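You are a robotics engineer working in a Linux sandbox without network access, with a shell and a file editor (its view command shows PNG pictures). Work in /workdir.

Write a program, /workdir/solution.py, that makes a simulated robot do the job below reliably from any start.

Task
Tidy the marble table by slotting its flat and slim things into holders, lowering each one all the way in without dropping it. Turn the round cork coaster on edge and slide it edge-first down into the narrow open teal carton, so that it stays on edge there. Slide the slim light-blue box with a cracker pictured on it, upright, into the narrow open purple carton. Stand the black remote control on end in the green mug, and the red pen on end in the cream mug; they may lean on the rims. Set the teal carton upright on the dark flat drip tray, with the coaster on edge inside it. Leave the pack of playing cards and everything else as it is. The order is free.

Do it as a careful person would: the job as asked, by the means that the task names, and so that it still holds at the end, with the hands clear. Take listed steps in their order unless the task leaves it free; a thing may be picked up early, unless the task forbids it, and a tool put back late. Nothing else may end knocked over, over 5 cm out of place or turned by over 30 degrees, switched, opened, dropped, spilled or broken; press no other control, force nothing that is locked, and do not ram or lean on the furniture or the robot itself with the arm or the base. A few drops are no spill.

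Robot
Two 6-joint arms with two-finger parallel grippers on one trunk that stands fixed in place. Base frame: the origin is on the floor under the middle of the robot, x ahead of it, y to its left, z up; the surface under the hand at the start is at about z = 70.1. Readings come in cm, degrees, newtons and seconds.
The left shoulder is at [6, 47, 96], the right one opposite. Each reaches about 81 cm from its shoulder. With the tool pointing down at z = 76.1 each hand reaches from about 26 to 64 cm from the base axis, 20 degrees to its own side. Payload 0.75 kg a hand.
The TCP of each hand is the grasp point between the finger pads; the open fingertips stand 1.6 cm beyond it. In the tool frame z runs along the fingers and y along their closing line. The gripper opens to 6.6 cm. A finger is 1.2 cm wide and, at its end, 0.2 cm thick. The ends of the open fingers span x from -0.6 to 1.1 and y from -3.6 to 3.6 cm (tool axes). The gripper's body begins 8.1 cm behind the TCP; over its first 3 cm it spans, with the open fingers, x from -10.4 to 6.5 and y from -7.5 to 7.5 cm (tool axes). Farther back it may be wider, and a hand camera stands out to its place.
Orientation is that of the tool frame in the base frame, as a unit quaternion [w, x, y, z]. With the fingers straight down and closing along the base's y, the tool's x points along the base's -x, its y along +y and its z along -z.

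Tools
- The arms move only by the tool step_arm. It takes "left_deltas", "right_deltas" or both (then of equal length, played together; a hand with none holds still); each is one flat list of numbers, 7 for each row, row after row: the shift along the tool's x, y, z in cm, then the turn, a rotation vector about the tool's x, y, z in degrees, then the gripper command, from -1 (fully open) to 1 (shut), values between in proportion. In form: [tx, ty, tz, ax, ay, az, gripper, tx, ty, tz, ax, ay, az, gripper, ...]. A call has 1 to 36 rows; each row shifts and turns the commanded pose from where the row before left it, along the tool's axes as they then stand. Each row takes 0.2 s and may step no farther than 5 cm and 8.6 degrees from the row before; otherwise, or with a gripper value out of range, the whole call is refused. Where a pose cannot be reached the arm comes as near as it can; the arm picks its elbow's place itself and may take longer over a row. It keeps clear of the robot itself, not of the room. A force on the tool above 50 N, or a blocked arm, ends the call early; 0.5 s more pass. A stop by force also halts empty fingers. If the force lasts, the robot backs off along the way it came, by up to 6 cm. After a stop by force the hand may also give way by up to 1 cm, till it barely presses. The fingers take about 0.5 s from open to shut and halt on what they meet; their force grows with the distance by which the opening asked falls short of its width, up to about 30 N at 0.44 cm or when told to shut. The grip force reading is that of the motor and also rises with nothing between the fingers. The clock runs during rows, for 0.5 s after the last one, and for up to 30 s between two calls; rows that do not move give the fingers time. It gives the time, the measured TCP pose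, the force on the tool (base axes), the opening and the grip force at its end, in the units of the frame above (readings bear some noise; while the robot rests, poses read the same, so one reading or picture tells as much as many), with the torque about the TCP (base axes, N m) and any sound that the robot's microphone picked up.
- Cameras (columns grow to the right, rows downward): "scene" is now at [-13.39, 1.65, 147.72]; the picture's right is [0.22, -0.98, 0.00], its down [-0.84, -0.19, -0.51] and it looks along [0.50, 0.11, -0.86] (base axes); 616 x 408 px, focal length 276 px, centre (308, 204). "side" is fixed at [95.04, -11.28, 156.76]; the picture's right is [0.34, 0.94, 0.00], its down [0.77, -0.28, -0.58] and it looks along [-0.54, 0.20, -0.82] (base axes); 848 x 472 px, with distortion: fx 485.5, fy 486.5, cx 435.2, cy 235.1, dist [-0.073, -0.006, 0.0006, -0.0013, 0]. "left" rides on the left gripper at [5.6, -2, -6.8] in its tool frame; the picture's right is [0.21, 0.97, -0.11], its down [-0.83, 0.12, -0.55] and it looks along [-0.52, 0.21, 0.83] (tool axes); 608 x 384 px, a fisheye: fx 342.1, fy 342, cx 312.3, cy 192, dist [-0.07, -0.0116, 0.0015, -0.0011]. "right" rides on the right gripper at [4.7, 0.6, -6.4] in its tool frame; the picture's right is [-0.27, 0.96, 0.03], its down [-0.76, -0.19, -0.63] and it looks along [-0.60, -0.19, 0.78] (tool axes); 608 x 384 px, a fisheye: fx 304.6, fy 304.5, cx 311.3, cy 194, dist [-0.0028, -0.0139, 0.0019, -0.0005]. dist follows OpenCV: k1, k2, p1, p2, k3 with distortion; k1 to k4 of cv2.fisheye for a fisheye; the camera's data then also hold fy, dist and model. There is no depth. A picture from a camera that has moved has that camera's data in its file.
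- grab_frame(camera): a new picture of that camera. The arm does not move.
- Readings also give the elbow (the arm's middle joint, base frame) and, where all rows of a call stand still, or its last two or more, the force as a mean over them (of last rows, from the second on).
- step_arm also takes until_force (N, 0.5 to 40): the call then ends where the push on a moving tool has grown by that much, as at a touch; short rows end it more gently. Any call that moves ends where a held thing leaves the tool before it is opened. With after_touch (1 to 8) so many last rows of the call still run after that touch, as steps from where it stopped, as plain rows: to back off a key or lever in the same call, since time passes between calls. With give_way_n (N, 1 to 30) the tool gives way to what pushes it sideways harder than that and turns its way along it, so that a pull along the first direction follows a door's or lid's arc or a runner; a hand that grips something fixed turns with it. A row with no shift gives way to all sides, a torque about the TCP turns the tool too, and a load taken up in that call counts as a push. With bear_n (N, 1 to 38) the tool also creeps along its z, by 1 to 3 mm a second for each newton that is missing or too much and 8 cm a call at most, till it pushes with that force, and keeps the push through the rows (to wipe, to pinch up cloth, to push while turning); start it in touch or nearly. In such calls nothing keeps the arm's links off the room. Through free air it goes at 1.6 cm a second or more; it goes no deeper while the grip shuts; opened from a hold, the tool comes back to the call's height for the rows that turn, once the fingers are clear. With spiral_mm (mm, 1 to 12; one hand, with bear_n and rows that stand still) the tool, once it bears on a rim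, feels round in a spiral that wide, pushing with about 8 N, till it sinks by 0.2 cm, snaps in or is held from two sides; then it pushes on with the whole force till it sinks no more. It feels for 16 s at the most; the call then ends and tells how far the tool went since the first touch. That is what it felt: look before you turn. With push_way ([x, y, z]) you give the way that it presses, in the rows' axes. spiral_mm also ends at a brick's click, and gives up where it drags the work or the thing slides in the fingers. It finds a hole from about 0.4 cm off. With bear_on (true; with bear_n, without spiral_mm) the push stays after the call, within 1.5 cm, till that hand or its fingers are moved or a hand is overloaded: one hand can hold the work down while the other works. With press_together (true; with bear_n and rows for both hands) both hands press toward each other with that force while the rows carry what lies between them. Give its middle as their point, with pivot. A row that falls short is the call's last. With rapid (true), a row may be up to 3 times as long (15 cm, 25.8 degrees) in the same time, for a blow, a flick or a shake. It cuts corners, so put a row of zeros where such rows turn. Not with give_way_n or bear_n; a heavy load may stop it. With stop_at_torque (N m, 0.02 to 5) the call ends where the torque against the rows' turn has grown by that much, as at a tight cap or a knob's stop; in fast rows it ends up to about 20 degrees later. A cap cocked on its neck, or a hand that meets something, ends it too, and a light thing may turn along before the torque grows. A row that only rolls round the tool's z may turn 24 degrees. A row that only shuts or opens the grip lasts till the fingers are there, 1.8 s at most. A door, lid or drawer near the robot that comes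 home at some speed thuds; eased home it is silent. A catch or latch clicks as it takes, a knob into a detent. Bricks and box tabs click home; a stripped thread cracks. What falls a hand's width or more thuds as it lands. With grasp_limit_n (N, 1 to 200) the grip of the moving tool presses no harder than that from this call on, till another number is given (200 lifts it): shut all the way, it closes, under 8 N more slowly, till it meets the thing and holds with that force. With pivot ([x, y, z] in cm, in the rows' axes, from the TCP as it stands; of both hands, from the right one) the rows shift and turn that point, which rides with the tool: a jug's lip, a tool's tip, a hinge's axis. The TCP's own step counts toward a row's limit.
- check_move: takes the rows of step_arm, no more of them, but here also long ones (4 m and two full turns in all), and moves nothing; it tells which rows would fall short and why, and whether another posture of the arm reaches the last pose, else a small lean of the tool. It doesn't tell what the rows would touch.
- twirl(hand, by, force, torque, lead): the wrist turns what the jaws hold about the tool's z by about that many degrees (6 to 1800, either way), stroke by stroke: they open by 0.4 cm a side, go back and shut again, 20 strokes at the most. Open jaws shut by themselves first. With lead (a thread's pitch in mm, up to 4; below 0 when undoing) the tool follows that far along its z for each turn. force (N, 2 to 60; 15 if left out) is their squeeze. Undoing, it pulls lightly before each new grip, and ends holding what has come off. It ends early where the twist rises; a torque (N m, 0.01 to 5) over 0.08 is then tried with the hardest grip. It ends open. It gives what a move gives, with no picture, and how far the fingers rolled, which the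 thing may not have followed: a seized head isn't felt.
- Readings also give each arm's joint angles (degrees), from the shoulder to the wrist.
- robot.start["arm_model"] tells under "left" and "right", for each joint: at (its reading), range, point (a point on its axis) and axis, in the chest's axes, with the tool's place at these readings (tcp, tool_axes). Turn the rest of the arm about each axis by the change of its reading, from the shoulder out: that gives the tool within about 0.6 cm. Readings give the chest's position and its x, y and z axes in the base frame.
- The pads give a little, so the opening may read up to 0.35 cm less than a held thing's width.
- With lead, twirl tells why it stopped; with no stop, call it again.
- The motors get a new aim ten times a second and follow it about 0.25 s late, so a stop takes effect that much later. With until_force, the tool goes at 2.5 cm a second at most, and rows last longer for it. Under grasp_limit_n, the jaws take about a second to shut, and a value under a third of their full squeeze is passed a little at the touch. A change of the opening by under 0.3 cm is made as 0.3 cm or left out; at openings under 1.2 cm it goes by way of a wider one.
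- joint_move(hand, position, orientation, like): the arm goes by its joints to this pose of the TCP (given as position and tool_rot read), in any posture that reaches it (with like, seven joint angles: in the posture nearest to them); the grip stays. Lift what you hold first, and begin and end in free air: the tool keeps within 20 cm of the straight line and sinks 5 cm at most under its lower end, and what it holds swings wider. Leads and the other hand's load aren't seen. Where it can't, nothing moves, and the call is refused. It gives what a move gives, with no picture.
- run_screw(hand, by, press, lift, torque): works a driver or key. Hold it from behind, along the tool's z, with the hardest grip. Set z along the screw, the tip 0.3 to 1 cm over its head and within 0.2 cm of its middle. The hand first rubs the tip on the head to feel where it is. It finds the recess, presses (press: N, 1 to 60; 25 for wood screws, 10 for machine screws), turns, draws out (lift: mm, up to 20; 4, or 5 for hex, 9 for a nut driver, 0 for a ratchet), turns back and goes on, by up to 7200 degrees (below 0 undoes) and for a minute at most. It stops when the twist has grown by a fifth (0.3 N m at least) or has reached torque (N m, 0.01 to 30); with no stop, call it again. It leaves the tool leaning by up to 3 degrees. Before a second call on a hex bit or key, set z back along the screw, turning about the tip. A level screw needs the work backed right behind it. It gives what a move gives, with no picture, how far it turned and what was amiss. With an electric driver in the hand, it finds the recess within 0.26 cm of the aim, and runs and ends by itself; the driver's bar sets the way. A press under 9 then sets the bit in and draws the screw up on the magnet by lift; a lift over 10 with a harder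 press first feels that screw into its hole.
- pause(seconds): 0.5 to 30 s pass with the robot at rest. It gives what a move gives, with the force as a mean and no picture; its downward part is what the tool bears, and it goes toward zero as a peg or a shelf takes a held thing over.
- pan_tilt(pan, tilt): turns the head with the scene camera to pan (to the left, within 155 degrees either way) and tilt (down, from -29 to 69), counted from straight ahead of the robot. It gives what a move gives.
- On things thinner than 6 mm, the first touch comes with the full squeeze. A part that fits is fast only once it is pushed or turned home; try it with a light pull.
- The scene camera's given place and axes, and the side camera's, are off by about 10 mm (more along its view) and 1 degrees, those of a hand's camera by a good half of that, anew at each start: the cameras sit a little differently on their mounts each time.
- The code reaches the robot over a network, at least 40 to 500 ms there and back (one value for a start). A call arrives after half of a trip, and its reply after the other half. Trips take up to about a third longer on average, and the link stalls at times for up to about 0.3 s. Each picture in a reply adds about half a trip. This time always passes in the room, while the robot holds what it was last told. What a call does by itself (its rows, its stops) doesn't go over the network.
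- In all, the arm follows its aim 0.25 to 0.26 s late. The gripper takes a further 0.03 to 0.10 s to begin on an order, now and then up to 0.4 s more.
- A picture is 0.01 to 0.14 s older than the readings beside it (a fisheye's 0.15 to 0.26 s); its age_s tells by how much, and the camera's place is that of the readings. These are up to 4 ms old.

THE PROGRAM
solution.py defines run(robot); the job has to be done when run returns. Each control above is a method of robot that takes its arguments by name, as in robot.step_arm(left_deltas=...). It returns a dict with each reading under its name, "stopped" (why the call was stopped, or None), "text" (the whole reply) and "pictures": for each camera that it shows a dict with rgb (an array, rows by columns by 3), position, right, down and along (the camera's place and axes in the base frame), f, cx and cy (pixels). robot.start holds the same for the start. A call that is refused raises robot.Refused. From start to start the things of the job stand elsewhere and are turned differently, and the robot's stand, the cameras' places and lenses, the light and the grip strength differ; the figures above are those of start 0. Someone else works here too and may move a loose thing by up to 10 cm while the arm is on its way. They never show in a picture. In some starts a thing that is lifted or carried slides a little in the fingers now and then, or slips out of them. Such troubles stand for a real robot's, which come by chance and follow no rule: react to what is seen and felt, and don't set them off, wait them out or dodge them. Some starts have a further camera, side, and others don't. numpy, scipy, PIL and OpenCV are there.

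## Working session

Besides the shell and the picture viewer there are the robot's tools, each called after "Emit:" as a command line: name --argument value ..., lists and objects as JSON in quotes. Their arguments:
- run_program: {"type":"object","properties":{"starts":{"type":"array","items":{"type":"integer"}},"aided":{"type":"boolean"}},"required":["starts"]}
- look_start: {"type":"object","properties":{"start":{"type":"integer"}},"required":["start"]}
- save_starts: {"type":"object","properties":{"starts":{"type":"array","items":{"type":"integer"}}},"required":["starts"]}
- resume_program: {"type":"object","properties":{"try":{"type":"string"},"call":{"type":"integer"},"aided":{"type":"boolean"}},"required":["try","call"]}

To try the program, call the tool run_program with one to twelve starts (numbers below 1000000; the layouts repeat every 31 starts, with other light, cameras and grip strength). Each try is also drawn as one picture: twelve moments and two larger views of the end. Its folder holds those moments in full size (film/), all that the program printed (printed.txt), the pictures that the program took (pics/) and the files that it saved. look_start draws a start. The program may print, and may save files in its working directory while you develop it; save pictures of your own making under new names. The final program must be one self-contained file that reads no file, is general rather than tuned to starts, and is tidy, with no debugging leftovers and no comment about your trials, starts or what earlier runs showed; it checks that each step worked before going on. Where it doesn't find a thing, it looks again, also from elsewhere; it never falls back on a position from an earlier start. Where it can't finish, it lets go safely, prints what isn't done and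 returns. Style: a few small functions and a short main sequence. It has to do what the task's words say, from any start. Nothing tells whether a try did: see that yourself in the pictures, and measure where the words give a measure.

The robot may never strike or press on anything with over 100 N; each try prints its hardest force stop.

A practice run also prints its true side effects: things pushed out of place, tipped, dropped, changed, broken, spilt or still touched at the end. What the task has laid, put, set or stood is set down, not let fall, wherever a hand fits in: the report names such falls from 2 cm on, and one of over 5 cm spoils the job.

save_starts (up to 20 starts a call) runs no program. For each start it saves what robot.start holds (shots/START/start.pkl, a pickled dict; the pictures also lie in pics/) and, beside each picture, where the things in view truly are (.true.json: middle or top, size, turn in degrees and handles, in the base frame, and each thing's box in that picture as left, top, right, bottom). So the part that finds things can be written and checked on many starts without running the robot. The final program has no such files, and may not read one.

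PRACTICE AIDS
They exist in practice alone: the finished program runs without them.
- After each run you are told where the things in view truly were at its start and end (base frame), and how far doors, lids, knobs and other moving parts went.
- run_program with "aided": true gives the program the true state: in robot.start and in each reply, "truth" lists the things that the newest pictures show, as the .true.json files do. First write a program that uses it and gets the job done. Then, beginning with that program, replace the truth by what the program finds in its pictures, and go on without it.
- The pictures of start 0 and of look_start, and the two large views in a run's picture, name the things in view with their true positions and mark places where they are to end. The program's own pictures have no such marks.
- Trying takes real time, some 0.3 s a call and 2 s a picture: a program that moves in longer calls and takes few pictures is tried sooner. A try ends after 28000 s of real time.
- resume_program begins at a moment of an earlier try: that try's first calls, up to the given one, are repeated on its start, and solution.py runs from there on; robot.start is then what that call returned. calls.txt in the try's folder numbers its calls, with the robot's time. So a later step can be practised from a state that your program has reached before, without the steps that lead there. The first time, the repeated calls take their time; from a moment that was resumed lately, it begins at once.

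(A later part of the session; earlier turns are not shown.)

```bash
cd /workdir && wc -l src/*.py dev/*.py && cat src/h_jobs.py
```

```text
   118 src/a_geometry.py
   152 src/b_shapes.py
   172 src/c_view.py
   438 src/d_world.py
    80 src/e_room.py
   155 src/f_arm.py
   210 src/g_plan.py
   283 src/h_jobs.py
    20 dev/c1.py
    15 dev/c2.py
    17 dev/c3.py
     5 dev/c4.py
    38 dev/cam.py
    14 dev/e1.py
    28 dev/e2.py
    30 dev/e3.py
    23 dev/e4.py
    11 dev/e5.py
    39 dev/e6.py
    34 dev/e7.py
    24 dev/e8.py
    36 dev/e9.py
     6 dev/ed.py
     6 dev/hm.py
    48 dev/hooks.py
    58 dev/lib.py
    12 dev/mont.py
    11 dev/ov.py
    15 dev/p1.py
    11 dev/p2.py
    19 dev/plan.py
    17 dev/r1.py
    19 dev/rect.py
    11 dev/rv.py
    17 dev/summ.py
     4 dev/t1.py
    21 dev/t2.py
    43 dev/truth.py
     8 dev/w1.py
    17 dev/w2.py
    13 dev/w3.py
    24 dev/x1.py
    65 dev/xlib.py
  2387 total
# ---------------------------------------------------------------- the job

HOVER = 4.5
LOOKING_DOWN = np.array([0, 10, 80, 0, 90, 0])


def take_turn(arms, side):
    """The arm on this side, with the other one out of its way."""
    for arm in arms.values():
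        if arm.side != side:
            arm.park()
    return arms[side]


def facing(side, point):
    """A raised posture with the hand over the table, turned toward a point."""
    x, y = (point - SHOULDER[side])[:2]
    return LOOKING_DOWN + [np.degrees(np.arctan2(y, x)), 0, 0, 0, 0, 0]


def survey(world, arms, margin):
    """Look over the table with each hand's camera, to a margin beyond the things known so far."""
    ys = [world.middle(name)[Y] for name in world.known] or [-40, 40]
    points = lattice([22, 68], [min(ys) - margin, max(ys) + margin], [world.table()] * 2, 5)
    weights = np.ones(len(points))
    for side in arms:
        arm = take_turn(arms, side)
        for _ in range(5):
            closeness = weights / (1 + (norm(points - SHOULDER[side], axis=1) / 60)**6)
            near = facing(side, closeness @ points / closeness.sum())
            weights *= 1 - 0.6 * arm.look_at(points, weights, near, 30)[1]
    arm.park()
    world.look("scene")


def first_look(world):
    world.reply = world.robot.pan_tilt(pan=world.reply["head pan, tilt"][0], tilt=52)
    for camera in ("scene", *SHOULDER):
        world.look(camera)


def find(world, arms, name):
    """Look farther and farther afield for a thing whose place is not known."""
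    if world.missing(name):
        world.look("scene")
    for margin in (10, 25, 40):
        if world.missing(name):
            survey(world, arms, margin)
    if world.missing(name):
        raise Setback(f"the {name} is nowhere to be seen")


def inspect(world, arm, name, tool):
    """Look at a thing from near a tool pose, then from elsewhere, until it is seen."""
    near = world.joints(arm.side, tool)
    near = near if joint_room(near) > 0 else facing(arm.side, world.middle(name))
    for freedom in (10, 20, 30):
        subject = world.inside.get(name, name)
        points = place(world.body(subject), SHAPES[subject].points[::10])
        points += 0.3 * (points - points.mean(0))
        if name in arm.look_at(points, np.ones(len(points)), near, freedom)[0]:
            return
        world.look("scene")
    world.put(name, world.pose(name), UNSEATED)
    world.lost.add(name)
    raise Setback(f"the {name} is not where it was")


def confirm(world, arm, name, target):
    """Look that a thing has stayed where it was; gives how far the tool is from target()."""
    before = target()
    if name not in world.look(arm.side) and name not in world.look("scene"):
        NOTE("unconfirmed", name)
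        if name in world.lost:
            raise Setback(f"the {name} is gone")
    change = step_between(before, target())
    if norm(change[:3]) > 2 or norm(change[3:]) > 10:
        raise Setback(f"the {name} or the load has shifted")
    miss = step_between(world.tool(arm.side), target())
    NOTE("confirm", name, change.round(1), miss.round(1))
    return norm(miss[:3]) + 0.05 * norm(miss[3:])


def home_in(world, arm, name, target):
    """Take the tool to target(), which is reckoned anew after each look at the named thing."""
    arm.slide(target())
    for _ in range(3):
        arm.settle()
        miss = confirm(world, arm, name, target)
        arm.slide(target())
        if miss < 0.7:
            break
    arm.settle()


def reach_for(world, arm, name, approach, opening):
    """Bring the fingers down to a thing, to the pose approach in its axes."""
    def target():
        return world.pose(name) @ approach

    def hover():
        return target() @ shift(z=-BACK_OFF) if name == "coaster" else shift(z=HOVER) @ target()

    planned, arm.opening = target(), opening
    inspect(world, arm, name, shift(z=LIFT) @ target())
    change = step_between(planned, target())
    if norm(change[:3]) > 1 or norm(change[3:]) > 8:
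        raise Setback(f"the {name} has been moved")
    arm.travel(world.joints(arm.side, shift(z=LIFT) @ target()))
    arm.way_out = [hover(), shift(z=4) @ hover(), shift(z=LIFT) @ target()]
    arm.slide(arm.way_out[1])
    confirm(world, arm, name, hover)
    home_in(world, arm, name, hover)
    arm.slide(target(), pace=0.6, free=False)
    if confirm(world, arm, name, target) > 1.3:
        raise Setback(f"the fingers did not get to the {name}")


def check_grip(world, arm, name):
    """Make sure that a thing is still between the fingers."""
    if name in world.held and arm.width() < 0.5 * JOBS[name].width:
        world.put(name, world.pose(name), UNSEATED)
        world.lost.add(name)
    if name not in world.held:
        raise Setback(f"the {name} slipped out of the fingers")


def pick(world, arm, name, plan):
    """Grasp a thing and lift it. The coaster is raised as the fingers level it, and a hand that
    leans sideways sinks as its lower finger closes."""
    job = JOBS[name]
    reach_for(world, arm, name, plan.approach, job.opening)
    tool = world.tool(arm.side, q=arm.wanted)
    upright = abs(tool[Z, Y])
    rise = (5.8 * np.tan(np.arccos(upright)) if name == "coaster"
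            else -upright * (job.opening - job.width) / 2)
    arm.opening = 0.0
    arm.slide(shift(z=rise) @ tool, pace=0.5, free=False, grasp_limit_n=job.force)
    arm.grip(0.0)
    if not 0.5 * job.width < arm.width() < 1.1 * job.width + 0.7:
        arm.slide(tool, pace=0.5, free=False)
        arm.grip(job.opening)
        raise Setback(f"the fingers missed the {name}")
    x, _, z = (inv(world.tool(arm.side)) @ world.pose(name) @ plan.hold)[:3, 3]
    short = np.eye(4) if name == "coaster" else shift(x, 0, z)
    world.put(name, world.tool(arm.side) @ short @ inv(plan.hold), IN_GRIP, arm.side)
    arm.way_out = [shift(z=LIFT) @ tool]
    arm.withdraw()
    check_grip(world, arm, name)
    world.look(arm.side)


def push(world, arm, name, plan):
    reach_for(world, arm, name, plan.approach, 0.0)
    end = world.pose(name) @ plan.goal
    arm.way_out = [shift(z=LIFT) @ end]
    arm.slide(end, pace=0.4, free=False)
    arm.withdraw()
    inspect(world, arm, name, world.tool(arm.side))


def present_hold(world, name):
    return inv(world.pose(name)) @ world.tool(world.held[name])


def let_go(world, arm, name, holder=None):
    """Open the fingers round a thing that has been set down, and take the hand clear."""
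    check_grip(world, arm, name)
    tool = world.tool(arm.side)
    world.put(name, world.pose(name), IN_HOLDER, holder)
    arm.grip(min(arm.width() + 2.4, OPEN))
    back = tool @ shift(z=-BACK_OFF)
    arm.way_out = [back, shift(z=min(JOBS[name].depth, 6)) @ back]
    arm.withdraw()
    inspect(world, arm, name, shift(z=LIFT) @ tool)


def set_down(world, arm, name, pose):
    """Put a held thing on the table."""
    tool = pose @ present_hold(world, name)
    arm.travel(world.joints(arm.side, shift(z=LIFT) @ tool))
    world.look(arm.side)
    arm.way_out = [shift(z=LIFT) @ tool]
    arm.slide(shift(z=2) @ pose @ present_hold(world, name))
    arm.slide(pose @ present_hold(world, name), pace=0.4, free=False)
    let_go(world, arm, name)


def best_seat(world, name):
    """The pose in its holder's axes in which the held thing is best set."""
    room = Room(world, name)
    goals, cost = goals_for(world, room, name)
    cost += setting_cost(room, name, world.held[name], goals @ present_hold(world, name))
    if np.isinf(cost.min()):
        raise Setback(f"the {name} cannot be put in as it is held")
    return inv(world.pose(HOLDER[name])) @ goals[cost.argmin()]


def slot_in(world, arm, name):
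    """Lower a held thing all the way into its holder and let it go there."""
    holder, depth = HOLDER[name], JOBS[name].depth

    def seated():
        return world.pose(holder) @ seat @ present_hold(world, name)

    def entry():
        return shift(z=depth + 1.5) @ seated()

    seat = best_seat(world, name)
    inspect(world, arm, holder, shift(z=depth + 5) @ seated())
    seat = best_seat(world, name)
    arm.travel(world.joints(arm.side, shift(z=depth + 5) @ seated()))
    arm.way_out = [shift(z=depth + 5) @ seated()]
    confirm(world, arm, holder, entry)
    home_in(world, arm, holder, entry)
    arm.way_out = [entry(), shift(z=depth + 5) @ seated()]
    arm.slide(shift(z=1.2) @ seated(), pace=0.6, free=False)
    confirm(world, arm, holder, seated)
    sinking = world.tool(arm.side)[Z, 3] - seated()[Z, 3]
    if sinking > 3:
        raise Setback(f"the {name} caught on the {holder}")
    arm.slide(shift(z=-sinking) @ world.tool(arm.side, q=arm.wanted), pace=0.3, free=False)
    let_go(world, arm, name, None if holder == "tray" else holder)


def advance(world, arms, name):
    """Make one move that brings a thing into its holder, or to where that can be done."""
    for needed in [name, HOLDER[name]] + ["purple carton"] * (name == "coaster"):
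        find(world, arms, needed)
    if name == "cracker box" and norm(world.middle("coaster") - world.middle("purple carton")) < 8:
        raise Setback("the coaster still covers the purple carton")
    if name not in world.held:
        plan = make_plan(world, name)
        NOTE("PLAN", name, plan.side, round(plan.cost, 1), plan.hold is None, plan.goal is not None)
        if np.isinf(plan.cost):
            raise Setback(f"there is no room to take the {name}")
        arm = take_turn(arms, plan.side)
        if plan.hold is None:
            return push(world, arm, name, plan)
        pick(world, arm, name, plan)
        if plan.goal is not None:
            return set_down(world, arm, name, plan.goal)
    return slot_in(world, take_turn(arms, world.held[name]), name)


def is_done(world, name):
    if world.missing(name) or world.missing(HOLDER[name]) or name in world.held:
        return False
    if name == "teal carton":
        foot = place(inv(world.pose("tray")) @ world.body(name), SHAPES[name].corners)
        return bool((np.abs(foot[:, :2]) < [11.8, 7.8]).all())
    return name in world.inside


def stow(world, arms, name):
    for _ in range(7):
        if is_done(world, name):
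            return
        try:
            advance(world, arms, name)
        except Setback as setback:
            print(f"Trying again: {setback}")
            for arm in arms.values():
                with suppress(Setback):
                    arm.withdraw()
            if name in world.held:
                with suppress(Setback):
                    check_grip(world, arms[world.held[name]], name)


def run(robot):
    world = World(robot)
    arms = {side: Arm(world, side) for side in SHOULDER}
    first_look(world)
    survey(world, arms, 15)
    for name in JOBS:
        stow(world, arms, name)
    for arm in arms.values():
        arm.park()
    world.look("scene")
    for name, job in JOBS.items():
        if not is_done(world, name):
            print(f"Not done: the {name} is not in the {HOLDER[name]}.")
```

```bash
cd /workdir && cat src/d_world.py
```

```text
# ---------------------------------------------------------------- what is where

TABLE_HEIGHT = 70.5
CARTON_HEIGHT, MUG_HEIGHT = 7.5, 9.5
GRIP_PLANE = turn(X, 90)
UNPLACED = np.array([4, 4, 0.03, 0.2, 0.2, 25])
UNSEATED = np.array([4, 4, 0.4, 0.5, 0.5, 25])
IN_GRIP = np.array([0.3, 0.3, 0.08, 1.0, 1.0, 3.0])
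IN_HOLDER = np.array([0.3, 0.3, 0.4, 3.0, 3.0, 5.0])
SIZE_SPREAD = {"coaster": 0.03, "cracker box": 0.03, "purple carton": 0.03, "teal carton": 0.03,
               "tray": 0.04}
# The shares of its outline that must be found, and of its surface that must be in view,
# for a thing to count as found in a new place.
PROOF = {"coaster": (0.55, 0.4), "green mug": (0.5, 0.4), "cracker box": (0.74, 0.5),
         "purple carton": (0.35, 0.2), "teal carton": (0.5, 0.4),
         "cream mug": (0.42, 0.5), "remote": (0.8, 0.6), "pen": (0.55, 0.5), "tray": (0.7, 0.45)}
CELLS = np.moveaxis(np.mgrid[-2:90, -95:96, -2:34], 0, -1).astype(np.float32)
FLAT = [COLOUR_INDEX[colour] for colour in ("slate", "black", "red")]
ANY_BACKDROP = 999.0
HOLDER = {"teal carton": "tray", "coaster": "teal carton", "cracker box": "purple carton",
          "remote": "green mug", "pen": "cream mug"}
RESTS = {"coaster": [shift(z=CARTON_HEIGHT)]}


class Belief:
    """A Gaussian estimate of named groups of numbers."""

    def __init__(self, spreads):
        ends = np.cumsum([len(spread) for spread in spreads.values()])
        self.slots = {name: np.arange(end - len(spreads[name]), end)
                      for name, end in zip(spreads, ends)}
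        self.mean = np.zeros(ends[-1])
        self.cov = np.diag(np.concatenate(list(spreads.values()))**2)

    def loosen(self, name, spread):
        self.cov[self.slots[name], self.slots[name]] += np.square(spread)

    def fade(self, name, spread, keep=0.0):
        """Forget a group, or all but a share of it."""
        slot = self.slots[name]
        self.mean[slot] *= keep
        self.cov[slot] *= keep
        self.cov[:, slot] *= keep
        self.loosen(name, np.multiply(spread, np.sqrt(1 - keep**2)))


class Fit:
    """The belief as it would be after matching one body's outline in a picture.

    pose_of gives the body's pose in the camera's axes for a state; the search begins at start."""

    def __init__(self, belief, groups, pose_of, view, shape, cover, start, reach=8):
        self.mean, self.cov, self.pose = belief.mean, belief.cov, start
        self.support = self.surprise = self.match = self.share = self.area = 0.0
        slots = np.concatenate([belief.slots[group] for group in groups])
        for span in (reach, (reach + 2) // 2, max(3, reach // 4)):
            edges = find_edges(view, shape, self.pose, cover, span)
            if edges is None or np.count_nonzero(edges[3]) < 4:
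                self.support = 0.0
                return
            self.settle(belief, slots, pose_of, view, shape, edges, span)
        self.match, self.share, self.area = likeness(view, shape, self.pose, cover)

    def settle(self, belief, slots, pose_of, view, shape, edges, span):
        """An iterated Kalman update in which stray edges lose their weight."""
        points, pixels, normals, weights = edges

        def misses(poses):
            return ((pixels - view.project(place(poses, points))) * normals).sum(-1)

        noise = np.hypot(0.7, shape.rough * view.focal[0] / norm(place(self.pose, points), axis=1))
        miss, identity = misses(self.pose), np.eye(len(self.mean))
        here = misses(pose_of(self.mean))
        varied = np.array([pose_of(self.mean + 1e-3 * identity[slot]) for slot in slots])
        slope = np.zeros((len(points), len(self.mean)))
        slope[:, slots] = (here - misses(varied)).T / 1e-3
        for width in np.linspace(span, span / 4, 3):
            trust = weights / noise**2 / (1 + miss**2 / (noise**2 + width**2))**2
            trust *= min(1.0, 14 / weights.sum())
            gain = inv(identity + (slope.T * trust) @ slope @ belief.cov)
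            pull = gain @ (slope.T * trust) @ (here + slope @ (self.mean - belief.mean))
            self.mean = belief.mean + belief.cov @ pull
            self.pose = pose_of(self.mean)
            miss = here = misses(self.pose)
        self.cov = (belief.cov @ gain + gain.T @ belief.cov) / 2
        self.surprise = pull @ belief.cov @ pull
        self.support = np.sum((weights > 0) & (np.abs(miss) < 1.7 * noise)) / (len(miss) + 6)

    def merit(self):
        """The share of the outline that was found, less something for wrong colours within it."""
        return self.support - 0.4 * max(0.2 - self.match / max(self.share, 0.01), 0)

    def holds(self, support, share):
        return self.merit() > support and self.share > share and self.surprise < 40 * self.support**2


def slid(poses, middle, moves):
    """Poses moved in their parent's x-y plane and turned about their middles."""
    centre = place(poses, middle)[..., 0, :]
    x, y, angle = np.moveaxis(moves, -1, 0)
    return (shift(centre[..., X] + x, centre[..., Y] + y) @ turn(Z, angle)
            @ shift(-centre[..., X], -centre[..., Y]) @ poses)


def rate(view, shape, poses, cover):
    """How much of the picture each of many poses explains."""
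    rated = [likeness(view, shape, poses[i:i + 400], cover) for i in range(0, len(poses), 400)]
    match, _, area = np.concatenate(rated, axis=1)
    return match * area


def best_matches(view, shape, parent, seeds, cover):
    """Slide and turn seed poses in the parent's plane until the colours agree; gives the best
    pose at each of up to three places."""
    random, found = np.random.default_rng(0), []
    if len(seeds):
        seeds = seeds[np.argsort(-rate(view, shape, parent @ seeds, cover))]
    while len(seeds) and len(found) < 3:
        near = norm(seeds[:, :3, 3] - seeds[0, :3, 3], axis=1) < 10
        best, seeds = seeds[near][:8], seeds[~near]
        for spread in (1.5, 0.9, 0.5, 0.25, 0.12):
            moves = random.normal(size=(12, len(best), 3)) * [spread, spread, 12 * spread]
            tried = np.r_[best, slid(best, shape.middle, moves).reshape(-1, 4, 4)]
            rating = rate(view, shape, parent @ tried, cover)
            best = tried[np.argsort(-rating)[:8]]
        found.append((rating.max(), best[0]))
    return [pose for rating, pose in sorted(found, key=lambda pair: -pair[0]) if rating > 0]


def best_lean(view, shape, parent, start, cover, holder):
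    """Tip and shift a thing within the walls of its holder until the colours agree."""
    random, best, pivot = np.random.default_rng(0), start[None], shift(*holder.middle)
    outline = shape.edges[0][::len(shape.edges[0]) // 60]
    for spread, count in ((1.6, 2400), (0.8, 800), (0.4, 400), (0.2, 200)):
        x, y, z, a, b, c = spread * random.normal(size=(6, count)) * random.random(count)
        moves = shift(x, y, z / 3) @ turn(X, 20 * a) @ turn(Y, 20 * b) @ turn(Z, 20 * c)
        tried = pivot @ moves @ inv(pivot) @ best[np.arange(count) % len(best)]
        points = place(tried, outline)
        within = (holder.gap(points) < 0) | (points[..., Z] > holder.size[Z]) | (points[..., Z] < 0.5)
        tried = np.r_[best, tried[within.all(1)]]
        best = tried[np.argsort(-rate(view, shape, parent @ tried, cover))[:8]]
    return best[0]


class World:
    """Where the things are and how the arms and cameras are off, refined with every picture."""

    PLAY = [0.15, 0.2, 0.2, 0.35, 0.35, 0.4]

    def __init__(self, robot):
        self.robot, self.reply = robot, robot.start
        spreads = {"table": [1.0], "scene": [1.0, 1.0, 1.3, 0.9, 0.9, 0.7]}
        for side in SHOULDER:
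            spreads[side] = [0.35, 0.35, 0.65, 0.35, 0.35, 0.35]
            spreads[side, "joints"] = [0.5, 0.6, 0.6, 2.5, 2.5, 2.5]
            spreads[side, "base"] = [0.6, 0.6, 0.6, 0.5, 0.5, 0.5]
            spreads[side, "play"] = self.PLAY
        for name in SHAPES:
            spreads[name], spreads[name, "size"] = UNPLACED, [SIZE_SPREAD.get(name, 0.012)]
        self.belief = Belief(spreads)
        self.mount = {side: inv(read_pose(self.reply, side))
                      @ stated_pose(self.reply["pictures"][side]) for side in SHOULDER}
        self.pictured_at = {side: read_joints(self.reply, side) for side in SHOULDER}
        self.known, self.held, self.inside, self.views, self.lost = {}, {}, {}, {}, set()
        self.clutter = (CELLS[..., X] > 20) & (CELLS[..., Z] > 1) & (CELLS[..., Z] < 12)

    # Poses by the present estimate, or by the given state.

    def value(self, group, state=None):
        return (self.belief.mean if state is None else state)[self.belief.slots[group]]

    def table(self, state=None):
        return TABLE_HEIGHT + self.value("table", state)[0]

    def arm_base(self, side, state=None):
        middle = shift(40, 0, TABLE_HEIGHT)
        return middle @ nudge(self.value((side, "base"), state)) @ inv(middle)

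    def joint_error(self, side, state=None):
        return self.value((side, "joints"), state) + self.value((side, "play"), state)

    def tool(self, side, state=None, q=None):
        """Where the tool truly is at the joint readings q (the latest, if left out)."""
        q = read_joints(self.reply, side) if q is None else q
        return self.arm_base(side, state) @ tool_pose(side, q + self.joint_error(side, state))

    def joints(self, side, poses):
        """The joint readings at which the tool truly has these poses."""
        return joints_for(side, inv(self.arm_base(side)) @ poses) - self.joint_error(side)

    def lens(self, side, state=None):
        return self.mount[side] @ nudge(self.value(side, state))

    def camera(self, view, state=None):
        if view.camera in SHOULDER:
            return self.tool(view.camera, state) @ self.lens(view.camera, state)
        return view.stated @ nudge(self.value("scene", state))

    def parent(self, name, state=None):
        """The frame in whose x-y plane a thing can slide: the pads', a holder's or the table's."""
        if name in self.held:
            return self.tool(self.held[name], state) @ GRIP_PLANE
        if name in self.inside:
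            return self.pose(self.inside[name], state)
        return shift(z=self.table(state))

    def pose(self, name, state=None):
        step, start = self.value(name, state), self.known[name]
        pose = nudge(step) @ start
        pose[:3, 3] = start[:3, 3] + step[:3]
        return self.parent(name, state) @ pose

    def size(self, name, state=None):
        return 1 + self.value((name, "size"), state)[0]

    def body(self, name, state=None):
        """The pose with the thing's size worked in."""
        return self.pose(name, state) @ np.diag([self.size(name, state)] * 3 + [1])

    def middle(self, name):
        return place(self.body(name), SHAPES[name].middle)[0]

    def put(self, name, pose, spread, keeper=None):
        """Note that a thing now has this pose: in the named hand or holder, or by itself."""
        self.held.pop(name, None)
        self.inside.pop(name, None)
        if keeper:
            (self.held if keeper in SHOULDER else self.inside)[name] = keeper
        self.known[name] = inv(self.parent(name)) @ pose
        self.belief.fade(name, spread)

    def missing(self, name):
        return name not in self.known or name in self.lost

    def loose(self):
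        """The things that are neither in a hand nor in a holder."""
        return set(SHAPES) - set(self.held) - set(self.inside)

    def hand_parts(self, side):
        tool, width = self.tool(side), self.reply[f"{side}_width"]
        return [(shape, tool) for shape in PALM] + [
            (shapes[sign], tool @ shift(y=sign * width / 2))
            for shapes in (FINGERS, KNUCKLES) for sign in (-1, 1)]

    def load(self, side):
        return [(SHAPES[name], self.body(name)) for name in self.held if self.held[name] == side]

    def robot_parts(self):
        parts = [(PLATFORM, np.eye(4))]
        for side in SHOULDER:
            q, shoulder = read_joints(self.reply, side), shift(*SHOULDER[side])
            parts += [(FOOT, shoulder), (ARM, shoulder @ turn(Z, q[0]) @ turn(Y, q[1])),
                      (ARM, links(side, q)[0]), *self.hand_parts(side)]
        return parts

    # Taking in a picture.

    def look(self, camera):
        """Take a picture and update all that it shows; gives the names of the things seen."""
        picture = self.robot.grab_frame(camera=camera)["pictures"][camera]
        view = self.views[camera] = View(camera, picture)
        self.let_time_pass()
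        if camera in SHOULDER and self.reply[f"{camera}_width"] > 6.4:
            self.find_fingers(view)
        depths = {name: self.depth(name, view) for name in self.known if name not in self.lost}
        depths["robot"], seen = self.cover(view, self.robot_parts()), set()
        for name in sorted(SHAPES, key=lambda name: -self.plainness(name, view, depths)):
            cover = self.hiding(name, view, depths)
            if self.track(name, view, cover):
                seen.add(name)
                self.lost.discard(name)
                depths[name] = self.depth(name, view)
            elif (name in self.loose() & set(depths) and not self.unsure(camera)
                  and is_bare(view, depths[name], cover)):
                self.lost.add(name)
                del depths[name]
        if seen and not self.unsure(camera):
            self.carve(view, depths, seen & self.loose())
        return seen

    def depth(self, name, view, open_top=False):
        return depth_map(view, SHAPES[name], self.in_view(name, view), open_top)

    def hiding(self, name, view, depths):
        """The depth of all that may hide a thing. Anything may lie behind one that is in a hand
        or a holder, and it shows through its holder's opening."""
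        others = {other: depth for other, depth in depths.items() if other != name}
        if name in self.loose():
            return np.min(list(others.values()), axis=0)
        if HOLDER[name] in others:
            others[HOLDER[name]] = self.depth(HOLDER[name], view, open_top=True)
        return np.min(list(others.values()), axis=0).clip(max=ANY_BACKDROP)

    def cover(self, view, parts):
        """The depth beyond which these parts, and the rim of the lens, hide the view."""
        back = inv(self.camera(view))
        depths = [depth_map(view, shape, back @ pose) for shape, pose in parts]
        return np.minimum(grey_erosion(np.min(depths, axis=0), 5), view.blind)

    def carve(self, view, depths, seen):
        """Whatever stands on the table besides the known things is not where the marble or a flat
        thing shows through."""
        flat = [depths[name] for name in seen & {"tray", "remote", "pen"}]
        clear = view.bare[::2, ::2] | np.isfinite(flat).any(0) & (view.colours[::2, ::2, FLAT].max(-1) > 0.5)
        clear &= np.isinf(depths["robot"])
        points = CELLS[self.clutter] + [0, 0, self.table()]
        row, column, inside = view.pixels(place(inv(self.camera(view)), points))
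        free = inside & clear[row // 2, column // 2]
        for name in seen:
            plan = place(inv(self.body(name)), points) * [1, 1, 0] + SHAPES[name].middle * [0, 0, 1]
            free |= SHAPES[name].gap(plan) < (1.3 if "mug" in name else 2.3)
        self.clutter[self.clutter] = ~free

    def let_time_pass(self):
        for side, before in self.pictured_at.items():
            self.pictured_at[side] = q = read_joints(self.reply, side)
            self.belief.fade((side, "play"), self.PLAY, np.exp(-np.sqrt(norm(q - before) / 30)))
        for name in self.known:
            self.belief.loosen(name, IN_GRIP / 4 if name in self.held else [0.03, 0.03, 0, 0, 0, 0.3])

    def in_view(self, name, view, state=None):
        return inv(self.camera(view, state)) @ self.body(name, state)

    def fit(self, name, view, cover, start=None):
        """Match a thing's outline, beginning where it is expected or at the pose start."""
        start = self.in_view(name, view) if start is None else start
        groups = ["table", view.camera, name, (name, "size")]
        groups += [self.inside[name]] if name in self.inside else []
        groups += product({view.camera, self.held.get(name)} & set(SHOULDER),
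                          ("joints", "base", "play"))
        reach = 0.7 * view.focal[0] / norm(place(start, SHAPES[name].middle))
        return Fit(self.belief, groups, lambda state: self.in_view(name, view, state), view,
                   SHAPES[name], cover, start, int(np.clip(reach, 4, 18)))

    def fit_anew(self, name, view, cover, pose):
        """Match a thing's outline as if it had been moved to this pose in its parent's frame."""
        moved = copy(self)
        moved.known, moved.belief = {**self.known, name: pose}, deepcopy(self.belief)
        moved.belief.fade(name, IN_GRIP if name in self.held else IN_HOLDER if name in self.inside
                          else UNSEATED if name in self.known or pose[Z, 3] > 5 else UNPLACED)
        return moved.fit(name, view, cover)

    def accept(self, fit):
        self.belief.mean, self.belief.cov = fit.mean, fit.cov

    def find_fingers(self, view):
        """Tell how the camera sits on the hand from where it sees the open fingers."""
        side, clear = view.camera, np.full(view.blind.shape, np.inf)
        unsure = self.belief.cov.diagonal()[self.belief.slots[side][X]] > 0.05
        for sign, shape in FINGERS.items():
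            def pose_of(state, y=sign * self.reply[f"{side}_width"] / 2):
                return inv(self.lens(side, state)) @ shift(y=y)
            fit = Fit(self.belief, [side], pose_of, view, shape, clear, pose_of(None),
                      36 if unsure else 6)
            if fit.support > 0.5 and fit.surprise < 25:
                self.accept(fit)

    def unsure(self, camera):
        """Whether nothing has told yet which way this camera truly looks."""
        if camera not in SHOULDER:
            return False
        return self.belief.cov.diagonal()[self.belief.slots[camera, "joints"]].max() > 2.0**2

    def plainness(self, name, view, depths):
        """How well a thing shows where it is expected; the plainest are matched first."""
        if name not in depths or self.unsure(view.camera):
            return 0
        fit = self.fit(name, view, self.hiding(name, view, depths))
        return fit.merit() if fit.holds(0.5, 0.2) else 0

    def track(self, name, view, cover):
        """Match a thing where it is expected, unless it shows clearly better somewhere else."""
        support, share = PROOF[name] if name in self.loose() else (0.5, 0.15)
        options, standard = [], 0
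        if name in self.known and not self.unsure(view.camera):
            fit = self.fit(name, view, cover)
            standard = fit.merit()
            if fit.holds(0.7 * support, 0.1):
                options.append((standard, fit, self.known[name]))
        for pose in self.search(name, view, cover) if standard < 0.7 else []:
            if name in self.known and not options:
                start = self.in_view(name, view) @ inv(self.pose(name)) @ self.parent(name) @ pose
                fit = self.fit(name, view, cover, start)
                if fit.holds(0.8 * support, share / 2):
                    options.append((fit.merit(), fit, self.known[name]))
            fit = self.fit_anew(name, view, cover, pose)
            TRACE(self, name, view, fit, (support, share), pose, standard)
            if fit.holds(support, share) and self.may_be_at(name, view, cover, fit.pose):
                options.append((fit.merit() - 0.2, fit, pose))
        if options:
            _, fit, self.known[name] = max(options, key=lambda option: option[0])
            self.accept(fit)
        return bool(options)

    def may_be_at(self, name, view, cover, pose):
        """A thing whose place is known does not count as moved just for being half hidden."""
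        if self.missing(name) or name not in self.loose():
            return True
        shape = SHAPES[name]
        return has_moved(view, shape, self.depth(name, view) < cover, depth_map(view, shape, pose) < cover)

    def search(self, name, view, cover):
        """Poses in its parent's frame in which a thing agrees with the picture's colours."""
        shape, size = SHAPES[name], np.diag([self.size(name)] * 3 + [1])
        parent = inv(self.camera(view)) @ self.parent(name)
        if name in self.inside:
            holder = SHAPES[self.inside[name]]
            if self.inside[name] in self.lost or not view.pixels(place(parent, holder.middle))[2][0]:
                return []
            return [best_lean(view, shape, parent, self.known[name] @ size, cover, holder) @ inv(size)]
        seeds = self.seeds(name, view, cover)
        return [pose @ inv(size) for pose in best_matches(view, shape, parent, seeds @ size, cover)]

    def seeds(self, name, view, cover):
        """Poses in the parent's frame from which to begin a search."""
        shape = SHAPES[name]
        if name in self.held:
            moves = block(np.arange(-3, 3.1), np.arange(-3, 3.1), np.arange(-40, 41, 10))
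            return slid(inv(self.parent(name)) @ self.pose(name), shape.middle, moves)
        eye = inv(self.parent(name)) @ self.camera(view)
        coloured = view.colours[::2, ::2, shape.main_colour] > 0.5
        rays, seeds = view.rays[coloured] @ eye[:3, :3].T, []
        for rest in RESTS.get(name, [np.eye(4)]):
            middle = place(rest, shape.middle)[0]
            reach = (eye[Z, 3] - middle[Z]) / np.maximum(-rays[:, Z], 1e-3)
            spots = eye[:2, 3] + reach[:, None] * rays[:, :2]
            near = ((reach < cover[coloured] + 2) & (rays[:, Z] < -0.35) & (spots[:, X] > 15)
                    & (spots[:, X] < 76) & (np.abs(spots[:, Y]) < 90))
            if name in self.known and name not in self.lost:
                near &= norm(spots - self.middle(name)[:2], axis=1) < 16
            pitch = np.clip(shape.size[:2].min() / 2.5, 0.6, 4)
            spots = np.unique(np.rint(spots[near] / pitch), axis=0) * pitch - middle[:2]
            moves = [(x, y, angle) for x, y in spots[::1 + len(spots) // 80]
                     for angle in shape.headings]
            seeds += list(slid(rest, shape.middle, np.array(moves))) if moves else []
        return np.reshape(seeds, (-1, 4, 4))
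```

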